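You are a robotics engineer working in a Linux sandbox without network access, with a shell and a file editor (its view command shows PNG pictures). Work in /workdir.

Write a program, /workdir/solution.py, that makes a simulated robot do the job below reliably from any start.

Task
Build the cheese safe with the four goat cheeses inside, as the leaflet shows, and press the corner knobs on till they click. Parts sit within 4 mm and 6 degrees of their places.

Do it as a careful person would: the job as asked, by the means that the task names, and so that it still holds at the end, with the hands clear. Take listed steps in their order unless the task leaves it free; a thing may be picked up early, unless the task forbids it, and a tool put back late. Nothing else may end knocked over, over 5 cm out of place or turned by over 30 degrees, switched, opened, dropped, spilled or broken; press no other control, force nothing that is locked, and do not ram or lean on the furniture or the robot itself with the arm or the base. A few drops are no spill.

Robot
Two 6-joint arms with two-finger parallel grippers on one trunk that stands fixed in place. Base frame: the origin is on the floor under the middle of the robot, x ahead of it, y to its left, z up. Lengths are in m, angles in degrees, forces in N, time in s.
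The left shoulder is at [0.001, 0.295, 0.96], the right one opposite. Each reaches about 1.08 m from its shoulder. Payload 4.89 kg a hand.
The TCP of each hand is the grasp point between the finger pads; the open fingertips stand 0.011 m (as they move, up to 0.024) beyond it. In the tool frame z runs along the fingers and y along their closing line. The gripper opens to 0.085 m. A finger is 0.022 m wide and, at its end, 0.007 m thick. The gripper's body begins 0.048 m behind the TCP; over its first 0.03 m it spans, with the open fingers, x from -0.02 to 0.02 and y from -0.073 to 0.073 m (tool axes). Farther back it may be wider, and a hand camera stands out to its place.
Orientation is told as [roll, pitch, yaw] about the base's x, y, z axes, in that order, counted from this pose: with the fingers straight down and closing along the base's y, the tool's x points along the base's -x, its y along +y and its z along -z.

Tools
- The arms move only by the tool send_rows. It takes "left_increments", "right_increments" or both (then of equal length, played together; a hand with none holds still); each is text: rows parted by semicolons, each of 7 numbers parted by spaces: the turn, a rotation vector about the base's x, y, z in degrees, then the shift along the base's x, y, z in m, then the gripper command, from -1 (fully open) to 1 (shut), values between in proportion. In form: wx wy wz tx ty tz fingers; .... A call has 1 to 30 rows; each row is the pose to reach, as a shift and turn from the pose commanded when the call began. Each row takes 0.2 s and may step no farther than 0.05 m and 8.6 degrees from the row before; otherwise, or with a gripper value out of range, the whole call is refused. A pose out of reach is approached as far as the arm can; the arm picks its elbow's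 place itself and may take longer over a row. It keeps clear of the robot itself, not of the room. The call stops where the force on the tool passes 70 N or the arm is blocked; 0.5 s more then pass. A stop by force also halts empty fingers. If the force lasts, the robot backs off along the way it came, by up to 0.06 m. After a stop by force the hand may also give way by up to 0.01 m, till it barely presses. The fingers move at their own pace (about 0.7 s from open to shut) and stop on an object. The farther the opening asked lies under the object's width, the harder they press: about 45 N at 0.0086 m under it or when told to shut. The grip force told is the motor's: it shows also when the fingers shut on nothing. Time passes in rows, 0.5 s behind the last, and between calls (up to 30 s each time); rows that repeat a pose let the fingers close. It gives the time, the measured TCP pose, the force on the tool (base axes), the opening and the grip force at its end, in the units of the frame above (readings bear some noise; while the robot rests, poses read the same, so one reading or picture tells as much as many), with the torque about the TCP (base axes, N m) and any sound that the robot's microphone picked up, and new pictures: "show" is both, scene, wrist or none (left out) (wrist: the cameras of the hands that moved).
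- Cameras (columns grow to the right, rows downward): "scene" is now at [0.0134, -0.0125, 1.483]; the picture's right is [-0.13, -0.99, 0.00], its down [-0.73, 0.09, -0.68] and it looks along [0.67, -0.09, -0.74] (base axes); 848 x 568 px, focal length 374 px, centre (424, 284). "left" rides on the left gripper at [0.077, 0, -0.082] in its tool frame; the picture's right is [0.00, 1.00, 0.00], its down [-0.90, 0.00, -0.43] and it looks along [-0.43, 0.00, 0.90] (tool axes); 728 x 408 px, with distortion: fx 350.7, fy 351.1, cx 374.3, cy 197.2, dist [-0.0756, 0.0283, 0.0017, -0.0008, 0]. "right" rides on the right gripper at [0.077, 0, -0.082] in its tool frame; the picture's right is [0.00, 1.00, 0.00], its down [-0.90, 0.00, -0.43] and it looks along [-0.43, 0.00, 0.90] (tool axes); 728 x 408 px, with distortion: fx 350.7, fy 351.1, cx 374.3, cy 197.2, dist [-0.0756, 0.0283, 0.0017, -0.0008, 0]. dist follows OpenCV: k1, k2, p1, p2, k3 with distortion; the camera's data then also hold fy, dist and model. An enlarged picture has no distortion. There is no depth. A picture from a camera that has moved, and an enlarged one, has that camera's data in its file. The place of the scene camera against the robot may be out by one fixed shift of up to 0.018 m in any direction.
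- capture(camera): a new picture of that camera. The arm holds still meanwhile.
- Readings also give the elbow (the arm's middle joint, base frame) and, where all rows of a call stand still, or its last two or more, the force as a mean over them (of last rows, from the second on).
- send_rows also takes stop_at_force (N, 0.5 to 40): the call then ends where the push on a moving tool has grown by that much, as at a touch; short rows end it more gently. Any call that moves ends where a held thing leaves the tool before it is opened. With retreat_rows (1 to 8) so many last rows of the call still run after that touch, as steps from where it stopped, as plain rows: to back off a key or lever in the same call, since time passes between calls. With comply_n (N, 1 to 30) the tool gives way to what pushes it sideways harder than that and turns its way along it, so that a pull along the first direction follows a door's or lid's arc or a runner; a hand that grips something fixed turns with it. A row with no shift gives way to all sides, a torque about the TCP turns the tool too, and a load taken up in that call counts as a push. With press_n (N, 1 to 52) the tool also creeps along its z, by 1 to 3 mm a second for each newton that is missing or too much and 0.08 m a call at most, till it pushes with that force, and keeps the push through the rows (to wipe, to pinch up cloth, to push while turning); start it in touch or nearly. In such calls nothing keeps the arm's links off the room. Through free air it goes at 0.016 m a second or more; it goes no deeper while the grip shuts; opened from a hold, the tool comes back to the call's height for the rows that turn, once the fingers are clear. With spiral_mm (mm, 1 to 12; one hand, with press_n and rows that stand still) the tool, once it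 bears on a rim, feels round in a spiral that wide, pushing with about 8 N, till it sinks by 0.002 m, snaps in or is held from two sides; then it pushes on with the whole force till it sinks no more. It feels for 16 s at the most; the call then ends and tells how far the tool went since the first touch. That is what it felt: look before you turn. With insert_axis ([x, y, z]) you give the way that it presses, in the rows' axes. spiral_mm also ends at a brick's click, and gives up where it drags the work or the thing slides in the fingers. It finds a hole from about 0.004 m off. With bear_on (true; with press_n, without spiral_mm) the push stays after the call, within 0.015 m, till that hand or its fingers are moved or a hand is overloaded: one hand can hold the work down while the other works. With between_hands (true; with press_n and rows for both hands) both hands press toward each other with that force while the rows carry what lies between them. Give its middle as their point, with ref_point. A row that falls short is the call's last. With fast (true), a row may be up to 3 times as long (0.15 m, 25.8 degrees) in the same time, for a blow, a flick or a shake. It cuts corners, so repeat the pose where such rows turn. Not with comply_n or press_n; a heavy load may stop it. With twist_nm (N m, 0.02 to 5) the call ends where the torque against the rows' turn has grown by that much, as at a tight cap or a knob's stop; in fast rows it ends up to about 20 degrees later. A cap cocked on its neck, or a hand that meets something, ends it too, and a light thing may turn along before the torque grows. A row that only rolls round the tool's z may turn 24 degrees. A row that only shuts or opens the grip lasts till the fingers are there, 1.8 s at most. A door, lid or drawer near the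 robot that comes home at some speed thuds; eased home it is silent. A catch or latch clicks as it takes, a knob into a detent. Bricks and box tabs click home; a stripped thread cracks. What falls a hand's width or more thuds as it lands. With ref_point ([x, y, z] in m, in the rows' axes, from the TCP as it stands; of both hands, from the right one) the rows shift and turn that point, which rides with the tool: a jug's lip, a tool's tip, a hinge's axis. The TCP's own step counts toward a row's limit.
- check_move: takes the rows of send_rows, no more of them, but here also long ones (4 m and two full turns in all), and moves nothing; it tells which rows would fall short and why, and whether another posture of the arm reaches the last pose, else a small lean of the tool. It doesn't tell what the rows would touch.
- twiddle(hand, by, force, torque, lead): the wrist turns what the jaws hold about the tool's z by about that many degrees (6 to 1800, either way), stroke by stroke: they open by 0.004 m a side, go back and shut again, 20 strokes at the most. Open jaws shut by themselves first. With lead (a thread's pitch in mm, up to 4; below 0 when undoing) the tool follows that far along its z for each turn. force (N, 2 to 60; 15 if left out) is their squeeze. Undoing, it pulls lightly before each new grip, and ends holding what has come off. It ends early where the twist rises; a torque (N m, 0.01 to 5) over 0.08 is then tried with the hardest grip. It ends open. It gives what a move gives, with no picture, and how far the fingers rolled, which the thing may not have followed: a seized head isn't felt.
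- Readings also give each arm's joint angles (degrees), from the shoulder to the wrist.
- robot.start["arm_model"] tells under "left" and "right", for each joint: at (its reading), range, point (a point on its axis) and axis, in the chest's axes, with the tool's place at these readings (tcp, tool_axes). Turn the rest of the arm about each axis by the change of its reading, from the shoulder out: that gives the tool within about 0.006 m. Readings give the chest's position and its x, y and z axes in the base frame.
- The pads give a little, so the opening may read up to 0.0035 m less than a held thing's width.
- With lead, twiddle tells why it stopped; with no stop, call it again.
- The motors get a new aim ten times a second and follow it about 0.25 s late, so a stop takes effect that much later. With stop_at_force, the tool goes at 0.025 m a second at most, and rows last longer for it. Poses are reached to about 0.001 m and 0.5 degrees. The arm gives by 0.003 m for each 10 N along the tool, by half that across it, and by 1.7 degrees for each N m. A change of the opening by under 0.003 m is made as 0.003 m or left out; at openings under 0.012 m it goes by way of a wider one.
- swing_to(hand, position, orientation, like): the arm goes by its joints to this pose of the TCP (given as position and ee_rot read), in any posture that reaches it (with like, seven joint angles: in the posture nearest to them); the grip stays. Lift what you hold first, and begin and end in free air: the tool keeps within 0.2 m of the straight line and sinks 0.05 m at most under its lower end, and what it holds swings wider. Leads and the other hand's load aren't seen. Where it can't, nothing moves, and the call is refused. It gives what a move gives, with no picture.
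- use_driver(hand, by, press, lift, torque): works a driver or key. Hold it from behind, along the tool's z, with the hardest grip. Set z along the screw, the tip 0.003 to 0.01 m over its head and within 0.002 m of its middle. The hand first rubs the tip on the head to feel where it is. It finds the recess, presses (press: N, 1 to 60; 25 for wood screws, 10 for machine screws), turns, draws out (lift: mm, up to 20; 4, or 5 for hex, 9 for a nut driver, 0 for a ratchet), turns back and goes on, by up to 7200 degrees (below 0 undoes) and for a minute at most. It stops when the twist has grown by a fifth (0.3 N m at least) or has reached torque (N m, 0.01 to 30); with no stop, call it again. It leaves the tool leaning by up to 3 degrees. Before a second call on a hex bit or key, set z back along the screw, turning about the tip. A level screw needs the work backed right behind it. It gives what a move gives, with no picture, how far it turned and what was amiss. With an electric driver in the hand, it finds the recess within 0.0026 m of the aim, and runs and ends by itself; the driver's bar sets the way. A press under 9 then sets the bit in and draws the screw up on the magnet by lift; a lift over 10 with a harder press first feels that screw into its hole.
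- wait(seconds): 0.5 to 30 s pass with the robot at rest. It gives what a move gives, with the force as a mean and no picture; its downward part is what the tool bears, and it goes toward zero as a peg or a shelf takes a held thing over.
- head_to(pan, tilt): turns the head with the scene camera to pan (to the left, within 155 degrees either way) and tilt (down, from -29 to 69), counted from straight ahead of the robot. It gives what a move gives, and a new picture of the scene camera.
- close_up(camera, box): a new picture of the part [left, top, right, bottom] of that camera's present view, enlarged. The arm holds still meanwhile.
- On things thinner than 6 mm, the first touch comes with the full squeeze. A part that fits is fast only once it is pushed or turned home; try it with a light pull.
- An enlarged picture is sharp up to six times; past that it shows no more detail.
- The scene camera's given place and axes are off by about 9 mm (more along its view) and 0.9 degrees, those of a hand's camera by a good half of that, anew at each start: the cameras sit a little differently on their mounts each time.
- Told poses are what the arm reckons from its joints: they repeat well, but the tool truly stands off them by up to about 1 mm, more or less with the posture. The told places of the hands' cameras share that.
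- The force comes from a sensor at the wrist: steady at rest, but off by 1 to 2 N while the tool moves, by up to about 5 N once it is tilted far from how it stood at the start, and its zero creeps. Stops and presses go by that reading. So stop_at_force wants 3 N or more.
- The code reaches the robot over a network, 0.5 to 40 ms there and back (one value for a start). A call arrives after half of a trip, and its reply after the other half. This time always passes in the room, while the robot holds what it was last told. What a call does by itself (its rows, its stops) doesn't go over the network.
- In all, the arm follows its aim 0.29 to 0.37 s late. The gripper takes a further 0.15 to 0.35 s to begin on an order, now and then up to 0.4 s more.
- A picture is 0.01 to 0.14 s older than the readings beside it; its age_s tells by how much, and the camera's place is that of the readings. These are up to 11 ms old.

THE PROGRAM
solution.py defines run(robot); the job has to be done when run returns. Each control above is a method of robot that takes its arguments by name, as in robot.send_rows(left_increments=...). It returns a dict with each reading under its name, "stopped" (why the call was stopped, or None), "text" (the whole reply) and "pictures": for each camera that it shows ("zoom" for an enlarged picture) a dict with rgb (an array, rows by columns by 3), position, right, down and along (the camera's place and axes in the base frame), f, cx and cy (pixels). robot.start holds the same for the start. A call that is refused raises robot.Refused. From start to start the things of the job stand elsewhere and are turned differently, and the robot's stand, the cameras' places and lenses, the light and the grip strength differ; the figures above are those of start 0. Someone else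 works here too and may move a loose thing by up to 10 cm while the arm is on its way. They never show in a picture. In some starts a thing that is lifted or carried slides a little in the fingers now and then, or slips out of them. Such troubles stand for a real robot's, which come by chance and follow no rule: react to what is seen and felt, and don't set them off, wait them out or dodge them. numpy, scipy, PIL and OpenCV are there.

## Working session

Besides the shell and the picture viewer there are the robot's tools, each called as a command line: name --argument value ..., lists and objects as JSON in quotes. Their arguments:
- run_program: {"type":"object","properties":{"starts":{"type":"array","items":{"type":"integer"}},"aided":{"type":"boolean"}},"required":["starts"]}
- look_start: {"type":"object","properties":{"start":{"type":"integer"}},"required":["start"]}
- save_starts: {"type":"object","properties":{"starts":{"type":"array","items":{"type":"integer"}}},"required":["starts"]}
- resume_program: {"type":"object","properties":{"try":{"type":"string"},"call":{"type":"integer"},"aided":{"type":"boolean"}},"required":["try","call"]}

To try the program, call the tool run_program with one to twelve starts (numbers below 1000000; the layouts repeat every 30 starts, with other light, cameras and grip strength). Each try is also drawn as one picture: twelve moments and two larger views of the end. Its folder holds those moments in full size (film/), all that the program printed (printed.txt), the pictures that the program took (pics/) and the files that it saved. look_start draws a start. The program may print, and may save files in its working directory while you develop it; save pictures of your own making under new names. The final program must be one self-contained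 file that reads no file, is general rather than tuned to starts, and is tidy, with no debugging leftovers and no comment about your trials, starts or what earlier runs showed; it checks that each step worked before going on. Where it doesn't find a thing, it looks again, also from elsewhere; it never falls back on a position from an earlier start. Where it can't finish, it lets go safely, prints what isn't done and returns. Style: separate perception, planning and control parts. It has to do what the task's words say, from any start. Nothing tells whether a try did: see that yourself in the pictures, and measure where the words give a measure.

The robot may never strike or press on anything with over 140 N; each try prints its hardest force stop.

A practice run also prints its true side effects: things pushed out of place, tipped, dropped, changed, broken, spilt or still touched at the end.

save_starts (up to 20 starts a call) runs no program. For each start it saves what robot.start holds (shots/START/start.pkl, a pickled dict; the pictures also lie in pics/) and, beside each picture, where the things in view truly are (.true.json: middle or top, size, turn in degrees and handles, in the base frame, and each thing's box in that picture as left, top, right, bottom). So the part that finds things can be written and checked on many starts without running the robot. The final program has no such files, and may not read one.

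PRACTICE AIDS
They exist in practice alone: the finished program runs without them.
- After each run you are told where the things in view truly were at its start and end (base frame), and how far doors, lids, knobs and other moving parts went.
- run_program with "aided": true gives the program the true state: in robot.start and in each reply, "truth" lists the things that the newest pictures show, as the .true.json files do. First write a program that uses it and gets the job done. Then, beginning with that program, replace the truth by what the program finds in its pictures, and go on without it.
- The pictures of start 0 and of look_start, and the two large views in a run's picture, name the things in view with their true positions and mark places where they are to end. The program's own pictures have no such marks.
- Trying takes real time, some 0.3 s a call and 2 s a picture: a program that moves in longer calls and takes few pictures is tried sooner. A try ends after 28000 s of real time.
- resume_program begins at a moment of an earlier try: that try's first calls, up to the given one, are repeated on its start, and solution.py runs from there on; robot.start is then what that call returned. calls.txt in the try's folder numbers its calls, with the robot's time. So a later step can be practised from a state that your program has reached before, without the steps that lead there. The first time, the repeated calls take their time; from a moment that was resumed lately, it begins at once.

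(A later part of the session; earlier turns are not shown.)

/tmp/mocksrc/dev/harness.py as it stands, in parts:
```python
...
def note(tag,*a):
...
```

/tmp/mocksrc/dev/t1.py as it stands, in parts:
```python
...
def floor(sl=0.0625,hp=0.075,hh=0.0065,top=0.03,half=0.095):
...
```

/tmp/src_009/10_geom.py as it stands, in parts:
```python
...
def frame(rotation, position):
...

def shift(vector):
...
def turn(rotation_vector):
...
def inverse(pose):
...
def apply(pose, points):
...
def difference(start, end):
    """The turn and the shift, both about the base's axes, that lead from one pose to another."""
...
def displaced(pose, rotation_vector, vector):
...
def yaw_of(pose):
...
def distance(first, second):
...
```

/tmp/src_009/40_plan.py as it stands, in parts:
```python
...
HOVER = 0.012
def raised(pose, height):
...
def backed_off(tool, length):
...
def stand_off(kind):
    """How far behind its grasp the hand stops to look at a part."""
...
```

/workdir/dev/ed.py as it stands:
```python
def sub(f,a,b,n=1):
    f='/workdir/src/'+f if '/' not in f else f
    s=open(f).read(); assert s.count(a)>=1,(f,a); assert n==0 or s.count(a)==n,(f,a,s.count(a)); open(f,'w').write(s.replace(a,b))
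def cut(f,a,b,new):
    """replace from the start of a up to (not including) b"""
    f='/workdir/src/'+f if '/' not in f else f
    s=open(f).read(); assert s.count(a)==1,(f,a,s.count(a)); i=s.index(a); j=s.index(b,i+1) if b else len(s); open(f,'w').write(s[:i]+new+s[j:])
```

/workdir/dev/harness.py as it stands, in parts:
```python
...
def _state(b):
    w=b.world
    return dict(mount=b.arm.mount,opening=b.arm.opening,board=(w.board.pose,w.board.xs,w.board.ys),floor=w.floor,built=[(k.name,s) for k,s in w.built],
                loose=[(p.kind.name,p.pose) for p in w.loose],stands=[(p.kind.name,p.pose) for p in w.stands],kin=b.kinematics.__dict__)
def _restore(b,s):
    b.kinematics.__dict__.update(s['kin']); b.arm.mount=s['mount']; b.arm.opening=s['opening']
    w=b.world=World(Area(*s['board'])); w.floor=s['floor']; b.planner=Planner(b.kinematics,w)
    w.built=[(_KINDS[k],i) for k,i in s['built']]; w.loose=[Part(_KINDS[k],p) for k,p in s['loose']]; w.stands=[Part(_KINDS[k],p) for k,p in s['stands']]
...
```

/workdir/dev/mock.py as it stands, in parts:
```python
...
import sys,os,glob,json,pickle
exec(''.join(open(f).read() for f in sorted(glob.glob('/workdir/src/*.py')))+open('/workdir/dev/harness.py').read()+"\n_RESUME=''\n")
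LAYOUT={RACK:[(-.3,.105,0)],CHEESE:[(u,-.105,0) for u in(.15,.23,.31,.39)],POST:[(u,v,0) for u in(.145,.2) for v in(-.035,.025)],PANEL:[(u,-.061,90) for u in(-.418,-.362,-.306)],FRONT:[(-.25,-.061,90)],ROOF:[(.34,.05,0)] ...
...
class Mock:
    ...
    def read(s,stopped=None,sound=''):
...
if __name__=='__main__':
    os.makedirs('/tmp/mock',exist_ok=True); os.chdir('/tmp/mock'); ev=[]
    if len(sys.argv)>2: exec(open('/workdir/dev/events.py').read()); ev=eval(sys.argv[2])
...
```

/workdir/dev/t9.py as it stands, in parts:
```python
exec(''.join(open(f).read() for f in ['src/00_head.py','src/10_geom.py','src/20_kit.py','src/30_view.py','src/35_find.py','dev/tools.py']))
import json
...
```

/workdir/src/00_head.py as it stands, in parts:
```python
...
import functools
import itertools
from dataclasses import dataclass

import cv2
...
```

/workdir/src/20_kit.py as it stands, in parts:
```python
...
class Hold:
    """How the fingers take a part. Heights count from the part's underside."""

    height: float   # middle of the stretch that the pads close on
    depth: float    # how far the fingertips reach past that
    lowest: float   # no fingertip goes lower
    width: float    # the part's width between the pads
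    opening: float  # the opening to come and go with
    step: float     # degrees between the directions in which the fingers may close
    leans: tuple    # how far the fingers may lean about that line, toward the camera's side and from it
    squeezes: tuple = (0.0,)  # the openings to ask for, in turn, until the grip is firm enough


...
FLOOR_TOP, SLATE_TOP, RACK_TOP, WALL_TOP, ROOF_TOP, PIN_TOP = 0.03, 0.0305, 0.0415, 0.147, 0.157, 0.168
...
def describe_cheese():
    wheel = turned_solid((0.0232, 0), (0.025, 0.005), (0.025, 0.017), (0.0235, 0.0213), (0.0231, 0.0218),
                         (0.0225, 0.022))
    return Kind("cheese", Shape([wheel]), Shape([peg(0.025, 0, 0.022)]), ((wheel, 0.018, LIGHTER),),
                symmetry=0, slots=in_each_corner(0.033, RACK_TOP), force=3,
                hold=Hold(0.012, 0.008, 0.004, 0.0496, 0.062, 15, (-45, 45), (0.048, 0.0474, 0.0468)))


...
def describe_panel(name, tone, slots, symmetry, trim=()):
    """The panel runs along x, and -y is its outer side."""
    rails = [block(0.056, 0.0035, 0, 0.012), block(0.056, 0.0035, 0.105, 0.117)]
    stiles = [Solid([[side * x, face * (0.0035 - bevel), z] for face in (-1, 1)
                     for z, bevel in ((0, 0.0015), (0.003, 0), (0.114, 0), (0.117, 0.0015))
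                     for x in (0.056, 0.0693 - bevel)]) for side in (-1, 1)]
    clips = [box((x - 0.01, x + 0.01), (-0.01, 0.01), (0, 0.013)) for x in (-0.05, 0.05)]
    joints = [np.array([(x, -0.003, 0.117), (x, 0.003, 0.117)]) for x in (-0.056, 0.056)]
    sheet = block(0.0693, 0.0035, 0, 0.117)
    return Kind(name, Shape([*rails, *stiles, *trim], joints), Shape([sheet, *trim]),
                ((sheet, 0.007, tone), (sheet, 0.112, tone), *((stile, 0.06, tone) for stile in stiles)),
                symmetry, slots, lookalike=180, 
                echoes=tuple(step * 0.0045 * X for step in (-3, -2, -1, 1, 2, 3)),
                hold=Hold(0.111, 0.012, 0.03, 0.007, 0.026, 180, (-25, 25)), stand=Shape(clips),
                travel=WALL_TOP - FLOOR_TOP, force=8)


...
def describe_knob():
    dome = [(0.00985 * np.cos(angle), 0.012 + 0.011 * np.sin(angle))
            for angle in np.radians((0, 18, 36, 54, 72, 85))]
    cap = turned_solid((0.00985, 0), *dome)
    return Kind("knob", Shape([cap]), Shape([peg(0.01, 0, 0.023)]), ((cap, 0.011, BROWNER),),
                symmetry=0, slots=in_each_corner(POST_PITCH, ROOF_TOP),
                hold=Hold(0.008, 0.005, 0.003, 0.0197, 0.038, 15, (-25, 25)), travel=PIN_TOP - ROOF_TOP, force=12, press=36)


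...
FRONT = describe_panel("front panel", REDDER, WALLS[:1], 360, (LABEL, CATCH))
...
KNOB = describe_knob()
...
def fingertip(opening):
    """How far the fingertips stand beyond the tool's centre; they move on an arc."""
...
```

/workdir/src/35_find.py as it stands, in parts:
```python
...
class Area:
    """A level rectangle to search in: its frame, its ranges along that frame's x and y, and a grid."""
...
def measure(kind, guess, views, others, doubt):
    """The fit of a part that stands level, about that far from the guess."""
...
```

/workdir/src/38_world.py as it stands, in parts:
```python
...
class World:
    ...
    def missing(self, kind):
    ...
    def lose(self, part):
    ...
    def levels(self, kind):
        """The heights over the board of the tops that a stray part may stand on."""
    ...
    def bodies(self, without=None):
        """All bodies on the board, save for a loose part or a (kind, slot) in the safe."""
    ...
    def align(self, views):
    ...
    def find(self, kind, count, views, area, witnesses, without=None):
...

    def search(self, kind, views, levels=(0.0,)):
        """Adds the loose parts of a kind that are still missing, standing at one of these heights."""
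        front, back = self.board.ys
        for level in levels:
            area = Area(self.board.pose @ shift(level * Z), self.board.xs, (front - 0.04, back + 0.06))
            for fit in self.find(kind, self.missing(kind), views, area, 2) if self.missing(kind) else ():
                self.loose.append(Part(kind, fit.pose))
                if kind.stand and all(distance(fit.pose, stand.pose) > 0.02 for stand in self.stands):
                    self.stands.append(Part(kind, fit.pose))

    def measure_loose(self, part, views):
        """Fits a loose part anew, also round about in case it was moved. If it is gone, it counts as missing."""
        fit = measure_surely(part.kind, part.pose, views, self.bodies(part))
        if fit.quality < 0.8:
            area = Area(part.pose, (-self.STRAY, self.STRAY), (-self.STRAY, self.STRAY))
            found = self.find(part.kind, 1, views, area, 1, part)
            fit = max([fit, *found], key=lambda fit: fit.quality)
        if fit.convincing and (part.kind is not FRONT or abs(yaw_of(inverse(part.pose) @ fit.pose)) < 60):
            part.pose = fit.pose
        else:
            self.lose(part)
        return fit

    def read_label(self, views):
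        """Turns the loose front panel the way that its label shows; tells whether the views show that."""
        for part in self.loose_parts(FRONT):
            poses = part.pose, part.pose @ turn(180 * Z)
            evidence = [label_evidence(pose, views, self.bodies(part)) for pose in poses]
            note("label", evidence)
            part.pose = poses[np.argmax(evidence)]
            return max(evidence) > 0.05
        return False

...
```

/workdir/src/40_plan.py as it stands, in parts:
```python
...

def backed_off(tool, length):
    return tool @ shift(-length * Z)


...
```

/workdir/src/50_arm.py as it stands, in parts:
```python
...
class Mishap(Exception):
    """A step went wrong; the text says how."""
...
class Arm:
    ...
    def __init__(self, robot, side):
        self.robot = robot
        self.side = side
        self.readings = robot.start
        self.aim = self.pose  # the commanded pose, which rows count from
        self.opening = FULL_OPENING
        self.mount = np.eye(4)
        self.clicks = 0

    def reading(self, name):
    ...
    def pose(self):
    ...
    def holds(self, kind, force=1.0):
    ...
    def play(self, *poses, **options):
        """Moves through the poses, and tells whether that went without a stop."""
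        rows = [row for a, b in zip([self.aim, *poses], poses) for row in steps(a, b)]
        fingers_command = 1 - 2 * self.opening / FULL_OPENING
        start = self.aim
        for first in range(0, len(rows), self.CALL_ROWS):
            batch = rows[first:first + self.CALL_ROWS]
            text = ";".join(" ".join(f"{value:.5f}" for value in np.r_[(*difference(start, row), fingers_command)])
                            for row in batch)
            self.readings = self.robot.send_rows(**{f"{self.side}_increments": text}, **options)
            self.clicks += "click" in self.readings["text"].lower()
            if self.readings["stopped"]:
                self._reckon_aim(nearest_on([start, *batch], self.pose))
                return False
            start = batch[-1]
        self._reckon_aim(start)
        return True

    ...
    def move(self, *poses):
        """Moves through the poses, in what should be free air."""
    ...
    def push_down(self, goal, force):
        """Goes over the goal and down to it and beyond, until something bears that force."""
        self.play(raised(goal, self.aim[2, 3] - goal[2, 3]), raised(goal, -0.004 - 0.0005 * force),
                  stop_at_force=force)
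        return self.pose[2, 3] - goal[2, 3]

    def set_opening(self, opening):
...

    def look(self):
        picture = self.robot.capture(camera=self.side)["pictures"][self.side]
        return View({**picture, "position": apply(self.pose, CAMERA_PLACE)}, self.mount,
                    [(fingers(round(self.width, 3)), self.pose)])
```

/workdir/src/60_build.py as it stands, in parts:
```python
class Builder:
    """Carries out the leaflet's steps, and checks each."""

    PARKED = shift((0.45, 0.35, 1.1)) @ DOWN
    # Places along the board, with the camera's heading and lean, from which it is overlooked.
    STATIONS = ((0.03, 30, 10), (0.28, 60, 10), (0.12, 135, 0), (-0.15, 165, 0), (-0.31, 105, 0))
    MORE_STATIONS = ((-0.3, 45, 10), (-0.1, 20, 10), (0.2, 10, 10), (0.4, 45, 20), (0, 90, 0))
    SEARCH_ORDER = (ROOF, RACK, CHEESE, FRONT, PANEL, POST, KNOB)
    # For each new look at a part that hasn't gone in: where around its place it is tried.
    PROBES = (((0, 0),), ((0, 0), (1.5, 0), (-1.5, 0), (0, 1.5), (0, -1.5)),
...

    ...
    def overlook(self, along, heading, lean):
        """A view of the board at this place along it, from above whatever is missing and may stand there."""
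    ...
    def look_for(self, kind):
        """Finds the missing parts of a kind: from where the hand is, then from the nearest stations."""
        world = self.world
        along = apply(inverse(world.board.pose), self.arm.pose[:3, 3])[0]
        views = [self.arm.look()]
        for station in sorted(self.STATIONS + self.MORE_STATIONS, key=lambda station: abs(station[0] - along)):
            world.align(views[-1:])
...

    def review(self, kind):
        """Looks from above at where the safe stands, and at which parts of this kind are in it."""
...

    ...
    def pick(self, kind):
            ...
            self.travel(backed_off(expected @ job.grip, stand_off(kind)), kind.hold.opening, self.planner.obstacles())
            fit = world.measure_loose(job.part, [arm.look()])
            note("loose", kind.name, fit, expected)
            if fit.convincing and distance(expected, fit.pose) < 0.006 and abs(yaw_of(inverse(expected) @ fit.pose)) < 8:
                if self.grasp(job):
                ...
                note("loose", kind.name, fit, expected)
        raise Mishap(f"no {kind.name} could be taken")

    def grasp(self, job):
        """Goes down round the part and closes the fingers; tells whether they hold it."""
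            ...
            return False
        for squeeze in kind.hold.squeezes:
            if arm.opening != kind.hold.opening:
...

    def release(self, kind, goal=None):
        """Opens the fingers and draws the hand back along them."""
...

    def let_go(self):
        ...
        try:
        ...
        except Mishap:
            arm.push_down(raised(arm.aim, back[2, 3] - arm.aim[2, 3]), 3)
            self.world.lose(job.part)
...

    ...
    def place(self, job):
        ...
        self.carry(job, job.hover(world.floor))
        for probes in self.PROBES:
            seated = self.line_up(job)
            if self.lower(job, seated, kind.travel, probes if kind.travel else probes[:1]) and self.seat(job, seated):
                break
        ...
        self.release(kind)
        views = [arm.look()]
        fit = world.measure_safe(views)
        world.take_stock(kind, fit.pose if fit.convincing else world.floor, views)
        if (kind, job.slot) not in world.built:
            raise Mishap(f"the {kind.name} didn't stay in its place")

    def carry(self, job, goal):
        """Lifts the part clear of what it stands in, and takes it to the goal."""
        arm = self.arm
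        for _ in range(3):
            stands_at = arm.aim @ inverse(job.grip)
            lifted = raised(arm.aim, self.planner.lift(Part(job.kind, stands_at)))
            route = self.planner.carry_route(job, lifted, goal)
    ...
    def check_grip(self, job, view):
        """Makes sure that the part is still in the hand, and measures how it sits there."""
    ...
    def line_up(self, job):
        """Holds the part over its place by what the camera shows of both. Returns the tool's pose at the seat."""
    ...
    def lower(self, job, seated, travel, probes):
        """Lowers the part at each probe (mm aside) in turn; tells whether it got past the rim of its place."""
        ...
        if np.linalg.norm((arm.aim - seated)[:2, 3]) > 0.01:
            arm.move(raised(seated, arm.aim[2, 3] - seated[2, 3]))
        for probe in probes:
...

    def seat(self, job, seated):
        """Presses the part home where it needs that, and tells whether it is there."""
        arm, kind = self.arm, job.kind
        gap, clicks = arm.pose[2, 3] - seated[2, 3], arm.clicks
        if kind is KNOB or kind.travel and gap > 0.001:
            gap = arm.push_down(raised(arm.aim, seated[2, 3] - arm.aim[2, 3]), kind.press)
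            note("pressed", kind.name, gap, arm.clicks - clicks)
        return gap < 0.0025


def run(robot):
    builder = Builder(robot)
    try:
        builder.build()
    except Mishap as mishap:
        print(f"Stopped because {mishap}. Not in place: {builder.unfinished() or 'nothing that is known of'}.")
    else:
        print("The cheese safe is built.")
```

```bash
cd /workdir; python - <<'EOF'
exec(open('/workdir/dev/ed.py').read())
sub('20_kit.py','''    squeezes: tuple = (0.0,)  # the openings to ask for, in turn, until the grip is firm enough
''','''    squeeze: float = None  # the grip force for a soft part; others get the full grip
''')
sub('20_kit.py','(-45, 45), (0.048, 0.0474, 0.0468))','(-45, 45), squeeze=6)')
sub('20_kit.py','travel=PIN_TOP - ROOF_TOP, force=12, press=36)','\n                travel=PIN_TOP - ROOF_TOP, force=12, press=30)')
sub('20_kit.py','(-25, 25)), \n','(-25, 25)),\n')
sub('20_kit.py','lookalike=180, \n','lookalike=180,\n')
sub('50_arm.py','''        self.clicks = 0
''','''        self.strength = 45.0  # the full grip's force
        self.clicks = 0
''')
sub('50_arm.py','''self.clicks += "click" in self.readings["text"].lower()''','''self.clicks += bool(re.search(r"heard:.*(snap|click)", self.readings["text"]))''')
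sub('00_head.py','import itertools\n','import itertools\nimport re\n')
sub('50_arm.py','''    def look(self):''','''    def grip(self, kind):
        """Closes the fingers on a part, gently if it is soft, and tells whether they hold it."""
        hold = kind.hold
        if hold.squeeze is None:
            self.set_opening(0.0)
            self.strength = max(self.reading("gripper_force"), 15.0)
        else:
            self.set_opening(hold.width - max(0.0022, 0.0006 + 0.0095 * hold.squeeze / self.strength))
            for _ in range(4):
                before = self.width
                if self.play(self.aim) and abs(self.width - before) < 0.0005:
                    break
        return self.holds(kind, force=2.5)

    def look(self):''')
cut('60_build.py','''        for squeeze in kind.hold.squeezes:''','''    def release(''','''        if not arm.grip(kind):
            return False
        rotation, vector = difference(np.eye(4), inverse(grasp) @ arm.pose)
        job.grip = job.grip @ displaced(np.eye(4), rotation * Y, vector * (X + Z))
        return True

''')
cut('60_build.py','''    STATIONS = ((0.03''','''    SEARCH_ORDER''','''    STATIONS = ((0.03, 30, 10), (0.4, 45, 20), (0.28, 60, 10), (0.12, 135, 0), (-0.15, 165, 0), (-0.31, 105, 0),
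                (-0.3, 45, 10))
    MORE_STATIONS = ((-0.1, 20, 10), (0.2, 10, 10), (0, 90, 0), (-0.4, 90, 0))
''')
sub('60_build.py','''        for probes in self.PROBES:
            seated = self.line_up(job)
''','''        arm.clicks = 0
        for probes in self.PROBES:
            seated = self.line_up(job)
''')
cut('60_build.py','''    def seat(self, job, seated):''','''def run(robot)''','''    def seat(self, job, seated):
        """Presses the part home where it needs that, and tells whether it is there."""
        arm, kind = self.arm, job.kind
        gap = arm.pose[2, 3] - seated[2, 3]
        if not arm.clicks if kind is KNOB else kind.travel and gap > 0.0015:
            gap = arm.push_down(raised(arm.aim, seated[2, 3] - arm.aim[2, 3]), kind.press)
            note("pressed", kind.name, gap, arm.clicks)
        return arm.clicks > 0 or self.press_from_above(job) if kind is KNOB else gap < 0.0025

    def press_from_above(self, job):
        """Presses a knob that slides between the pads home with the shut fingertips, if it is on its pin."""
        arm, seat = self.arm, self.world.floor @ job.seat
        self.check_grip(job, arm.look())
        if distance(arm.pose @ inverse(job.grip), seat) > 0.006:
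            return False
        on_top = backed_off(frame(arm.aim[:3, :3], apply(seat, KNOB.height * Z)), fingertip(0.0))
        self.release(KNOB, raised(on_top, HOVER))
        arm.set_opening(0.0)
        gap = arm.push_down(on_top, KNOB.press + 8)
        note("pressed from above", gap, arm.clicks)
        if not arm.clicks and gap > 0.002:
            arm.move(backed_off(arm.aim, 0.03))
            raise Mishap("the knob doesn't click")
        return True


''')
sub('/workdir/dev/harness.py',"opening=b.arm.opening,","opening=b.arm.opening,strength=b.arm.strength,")
sub('/workdir/dev/harness.py',"b.arm.opening=s['opening']","b.arm.opening=s['opening']; b.arm.strength=s.get('strength',45)")
sub('/workdir/dev/mock.py',"os.makedirs('/tmp/mock',exist_ok=True); os.chdir('/tmp/mock')","os.makedirs('/tmp/mock/'+sys.argv[1],exist_ok=True); os.chdir('/tmp/mock/'+sys.argv[1])")
EOF
export OMP_NUM_THREADS=1 OPENBLAS_NUM_THREADS=1; (timeout 500 python dev/mock.py 3 > /tmp/a0.txt 2>&1 & timeout 500 python dev/mock.py 4 > /tmp/a1.txt 2>&1; wait); cat /tmp/a0.txt /tmp/a1.txt
```

```text
mount (6.2 -7.6 1.2 mm; -0.2 -0.2 -0.1) q 0.98 floor [ 0.808 -0.26   0.742] err(-0.0 -0.0 0.0; yaw 90.0 tilt 0)
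found {'rack': 1, 'chees': 4, 'post': 4, 'gauze': 3, 'front': 1, 'roof': 1, 'knob': 4}
The cheese safe is built.
end: calls 190 t 251.2999999999999 cpu 79
MOCK RESULT all in place clicks 4
mount (-2.0 -0.6 4.9 mm; 0.2 -0.5 0.0) q 1.00 floor [ 0.831  -0.2811  0.7421] err(-0.1 -0.1 0.1; yaw 90.0 tilt 0)
found {'rack': 1, 'chees': 4, 'post': 4, 'gauze': 3, 'front': 1, 'roof': 1, 'knob': 4}
The cheese safe is built.
end: calls 190 t 255.29999999999984 cpu 79
MOCK RESULT all in place clicks 4
```

```bash
cd /workdir; python - <<'EOF'
exec(open('/workdir/dev/ed.py').read())
cut('60_build.py','''    def seat(self, job, seated):''','''def run(robot)''','''    def press_home(self, job, seated):
        """Presses the part on where it stands proud, and tells whether it is at its seat."""
        arm, kind = self.arm, job.kind
        gap = arm.pose[2, 3] - seated[2, 3]
        if kind.travel and gap > 0.0015:
            gap = arm.push_down(at_height(arm.aim, seated), kind.press)
            note("pressed", kind.name, gap)
        return gap < 0.0025

    def click_on(self, job, seated):
        """Presses a knob on till it clicks: in the fingers, and if it slides there, with their shut tips."""
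        arm, seat = self.arm, self.world.floor @ job.seat
        if not arm.clicks:
            arm.push_down(at_height(arm.aim, seated), KNOB.press)
        if arm.clicks:
            return True
        self.check_grip(job, arm.look())
        if distance(arm.pose @ inverse(job.grip), seat) > 0.006:
            return False
        on_top = backed_off(frame(arm.aim[:3, :3], apply(seat, KNOB.height * Z)), fingertip(0.0))
        self.world.lose(job.part)
        self.release(KNOB, raised(on_top, HOVER))
        arm.set_opening(0.0)
        gap = arm.push_down(on_top, KNOB.press + 8)
        note("pressed from above", gap, arm.clicks)
        if not arm.clicks and gap > 0.002:
            arm.move(backed_off(arm.aim, 0.03))
            raise Mishap("the knob doesn't click")
        return True


''')
sub('60_build.py','''        arm.clicks = 0
        for probes in self.PROBES:
            seated = self.line_up(job)
            if self.lower(job, seated, kind.travel, probes if kind.travel else probes[:1]) and self.seat(job, seated):
''','''        arm.clicks, finish = 0, self.click_on if kind is KNOB else self.press_home
        for probes in self.PROBES:
            seated = self.line_up(job)
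            if self.lower(job, seated, kind.travel, probes if kind.travel else probes[:1]) and finish(job, seated):
''')
sub('60_build.py','arm.push_down(raised(arm.aim, back[2, 3] - arm.aim[2, 3]), 3)','arm.push_down(at_height(arm.aim, back), 3)')
sub('60_build.py','arm.move(raised(seated, arm.aim[2, 3] - seated[2, 3]))','arm.move(at_height(seated, arm.aim))')
sub('50_arm.py','raised(goal, self.aim[2, 3] - goal[2, 3])','at_height(goal, self.aim)')
sub('40_plan.py','''def backed_off(''','''def at_height(pose, other):
    return raised(pose, other[2, 3] - pose[2, 3])


def backed_off(''')
sub('38_world.py','''    def read_label(self, views):''','''    def notice_moves(self, views, without):
        """Follows those other loose parts that the views show elsewhere now; tells whether there were any."""
        moved = False
        for part in self.loose:
            if part is without or part.kind.stand:
                continue
            fit = measure(part.kind, part.pose, views, self.bodies(part), 0.002)
            if fit.length > 4000 * part.kind.shape.radius and fit.quality < 0.45:
                found = self.find_near(part, views)
                note("gone", part.kind.name, fit.quality, fit.length, [fit.quality for fit in found])
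                if found and found[0].quality > 0.75:
                    part.pose, moved = found[0].pose, True
        return moved

    def read_label(self, views):''')
sub('38_world.py','''            area = Area(part.pose, (-self.STRAY, self.STRAY), (-self.STRAY, self.STRAY))
            found = self.find(part.kind, 1, views, area, 1, part)
            fit = max([fit, *found], key=lambda fit: fit.quality)
''','''            fit = max([fit, *self.find_near(part, views)], key=lambda fit: fit.quality)
''')
sub('38_world.py','''    def measure_loose(self''','''    def find_near(self, part, views):
        area = Area(part.pose, (-self.STRAY, self.STRAY), (-self.STRAY, self.STRAY))
        return self.find(part.kind, 1, views, area, 1, part)

    def measure_loose(self''')
cut('60_build.py','''            fit = world.measure_loose(job.part, [arm.look()])
            note("loose", kind.name, fit, expected)
            if fit.convincing and''','''        raise Mishap(f"no {kind.name} could be taken")''','''            views = [arm.look()]
            fit = world.measure_loose(job.part, views)
            note("loose", kind.name, fit, expected)
            as_planned = distance(expected, fit.pose) < 0.006 and abs(yaw_of(inverse(expected) @ fit.pose)) < 8
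            if not world.notice_moves(views, job.part) and fit.convincing and as_planned:
                if self.grasp(job):
                    self.job = job
                    return
                self.release(kind, backed_off(fit.pose @ job.grip, stand_off(kind)))
                fit = world.measure_loose(job.part, [arm.look()])
                note("loose", kind.name, fit, expected)
''')
EOF
cat > dev/events.py <<'EOF'
def part_near(m,kind,k=0):
    return sorted((p for p in m.parts if p.kind is kind),key=lambda p:distance(p.pose,m.tool['right']))[k]
def move(kind,d,yaw=0,k=0,within=0.12):
    """moves the k-th nearest part of a kind (floor-frame shift d) once the hand is near it"""
    def e(m):
        if m.held or m.w>0.08 or abs(m.w-kind.hold.opening)>0.001: return False
        p=part_near(m,kind,k); q=part_near(m,kind,0)
        if distance(q.pose,m.tool['right'])>within or distance(q.pose,m.floor.pose)<0.11 or distance(p.pose,m.floor.pose)<0.11: return False
        p.pose=shift(m.F[:3,:2]@d)@p.pose@turn(yaw*Z); print('EVENT moved',kind.name,m.n); return True
    return e
def slide(kind,dz,swing=0,dx=0):
    def e(m):
        if not(m.held and m.held[0].kind is kind and m.held[0].pose[2,3]>0.77): return False
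        p,G=m.held; c=shift(kind.hold.height*Z); T=m.tool['right']@m.err
        new=shift(T[:3,0]*dx-Z*dz)@(p.pose@c)@frame(Rotation.from_rotvec(swing*(p.pose[:3,:3].T@T[:3,1]),degrees=True).as_matrix(),(0,0,0))@inverse(c)
        p.pose=new; m.held=(p,inverse(new)@T); print('EVENT slid',kind.name,m.n); return True
    return e
def drop(kind,where,yaw=0,z=0):
    def e(m):
        if not(m.held and m.held[0].kind is kind and m.held[0].pose[2,3]>0.77): return False
        p=m.held[0]; m.held=None; m.w=0.0 if not kind.hold.squeeze else .047; m.f=45*(not kind.hold.squeeze); p.pose=m.F@shift([*where,z])@turn(yaw*Z); print('EVENT dropped',kind.name,m.n); return True
    return e
def move_safe(kind,d,yaw=0):
    def e(m):
        if not(m.held and m.held[0].kind is kind): return False
        D=shift(m.F[:3,:2]@d)@m.floor.pose@turn(yaw*Z)@inverse(m.floor.pose)
        for p in m.parts:
            if p is not m.held[0] and np.abs(apply(inverse(m.floor.pose),p.pose[:3,3])[:2]).max()<0.095: p.pose=D@p.pose
        m.floor.pose=D@m.floor.pose; print('EVENT moved safe',m.n); return True
    return e
EOF
export OMP_NUM_THREADS=1 OPENBLAS_NUM_THREADS=1
(timeout 570 python dev/mock.py 5 "[move(RACK,(.08,.0),20,within=.16),move(CHEESE,(-.025,-.015),k=1),move(KNOB,(.01,.09)),move(ROOF,(.03,.05),15,within=.2),slide(POST,.004,3),slide(PANEL,.003,2),slide(KNOB,.002)]" > /tmp/a0.txt 2>&1 & timeout 570 python dev/mock.py 6 "[drop(CHEESE,(.14,.12)),drop(KNOB,(-.02,.14)),move_safe(RACK,(-.01,.04),8),drop(ROOF,(.3,.07),25)]" > /tmp/a1.txt 2>&1; wait); cat /tmp/a0.txt /tmp/a1.txt; grep -h gone /tmp/mock/[56]/log.txt
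```

```text
mount (-2.3 -3.9 -0.9 mm; 0.1 0.3 0.0) q 0.99 floor [ 0.812 -0.265  0.742] err(-0.0 0.0 0.0; yaw 90.0 tilt 0)
found {'rack': 1, 'chees': 4, 'post': 4, 'gauze': 3, 'front': 1, 'roof': 1, 'knob': 4}
EVENT moved rack 18
EVENT moved cheese 29
EVENT slid post 75
EVENT slid gauze panel 114
EVENT moved roof 177
Trying again: no roof can be reached.
Trying again: no roof can be reached.
Trying again: no roof can be reached.
Trying again: no roof can be reached.
Trying again: no roof can be reached.
Trying again: no roof can be reached.
Trying again: no roof can be reached.
Trying again: no roof can be reached.
Stopped because no roof can be reached. Not in place: 1 x roof, 4 x knob.
end: calls 193 t 241.20000000000002 cpu 70
MOCK RESULT [('roof', np.float64(0.41)), ('knob', np.float64(0.173)), ('knob', np.float64(0.172)), ('knob', np.float64(0.2)), ('knob', np.float64(0.2))] clicks 0
mount (3.1 5.2 -7.8 mm; -0.1 0.3 0.4) q 0.99 floor [ 0.814  -0.2609  0.7421] err(0.0 0.0 0.1; yaw 90.0 tilt 0)
found {'rack': 1, 'chees': 4, 'post': 4, 'gauze': 3, 'front': 1, 'roof': 1, 'knob': 4}
EVENT moved safe 21
EVENT dropped cheese 34
MOCK: hand touches rack call 35
Trying again: the cheese has slipped out of the fingers.
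EVENT dropped roof 159
Trying again: the roof has slipped out of the fingers.
EVENT dropped knob 183
MOCK: hand touches post call 184
MOCK: hand touches roof call 184
MOCK: hand touches roof call 185
Trying again: the knob has slipped out of the fingers.
Trying again: a knob isn't to be found.
Trying again: a knob isn't to be found.
Trying again: a knob isn't to be found.
Trying again: a knob isn't to be found.
Trying again: a knob isn't to be found.
Trying again: a knob isn't to be found.
Trying again: a knob isn't to be found.
Stopped because a knob isn't to be found. Not in place: 4 x knob.
end: calls 385 t 523.9999999999997 cpu 155
MOCK RESULT [('knob', np.float64(0.181)), ('knob', np.float64(0.17)), ('knob', np.float64(0.208)), ('knob', np.float64(0.174))] clicks 0
  gone cheese 0.0755 159.0 [np.float64(0.9696969696969697)]
```

```bash
cd /workdir; python - <<'EOF'
exec(open('/workdir/dev/ed.py').read())
cut('60_build.py','''        views = [self.arm.look()]
        for station in sorted(''','''    def review(''','''        stations = sorted(self.STATIONS + self.MORE_STATIONS, key=lambda station: abs(station[0] - along))
        views = []
        for count, station in enumerate(stations, 1):
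            views.append(self.overlook(*station))
            world.align(views[-1:])
            if count % 2 == 0 or count == len(stations):
                world.search(kind, views, world.levels(kind), 2 if count < len(stations) else 1)
            if not world.missing(kind) and (kind is not FRONT or world.read_label(views)):
                return
        raise Mishap(f"a {kind.name} isn't to be found")

''')
sub('60_build.py','"""Finds the missing parts of a kind: from where the hand is, then from the nearest stations."""','"""Finds the missing parts of a kind, from the nearest stations first."""')
sub('38_world.py','def search(self, kind, views, levels=(0.0,)):','def search(self, kind, views, levels=(0.0,), witnesses=2):')
sub('38_world.py','views, area, 2) if','views, area, witnesses) if')
EOF
python dev/build.py dev; export OMP_NUM_THREADS=1 OPENBLAS_NUM_THREADS=1
(timeout 570 python dev/mock.py 7 "[drop(CHEESE,(.14,.12)),drop(KNOB,(-.15,.1))]" > /tmp/a0.txt 2>&1 & timeout 570 python dev/mock.py 22 > /tmp/a1.txt 2>&1; wait); cat /tmp/a0.txt /tmp/a1.txt
```

```text
1927 lines
mount (-0.0 0.9 -1.0 mm; -0.3 -0.1 -0.3) q 0.99 floor [ 0.805  -0.268   0.7421] err(-0.0 0.0 0.1; yaw 90.0 tilt 0)
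found {'rack': 1, 'chees': 4, 'post': 4, 'gauze': 3, 'front': 1, 'roof': 1, 'knob': 4}
EVENT dropped cheese 32
MOCK: hand touches rack call 33
Trying again: the cheese has slipped out of the fingers.
MOCK: hand touches post call 41
EVENT dropped knob 169
MOCK: hand touches post call 170
MOCK: hand touches roof call 170
MOCK: hand touches roof call 171
Trying again: the knob has slipped out of the fingers.
The cheese safe is built.
end: calls 223 t 299.20000000000005 cpu 80
MOCK RESULT all in place clicks 4
mount (-4.2 -3.6 -4.1 mm; -0.2 0.4 -0.5) q 0.99 floor [ 0.829  -0.267   0.7422] err(-0.0 -0.0 0.2; yaw 90.0 tilt 0)
found {'rack': 1, 'chees': 4, 'post': 4, 'gauze': 3, 'front': 1, 'roof': 1, 'knob': 4}
The cheese safe is built.
end: calls 190 t 254.29999999999984 cpu 79
MOCK RESULT all in place clicks 4
```

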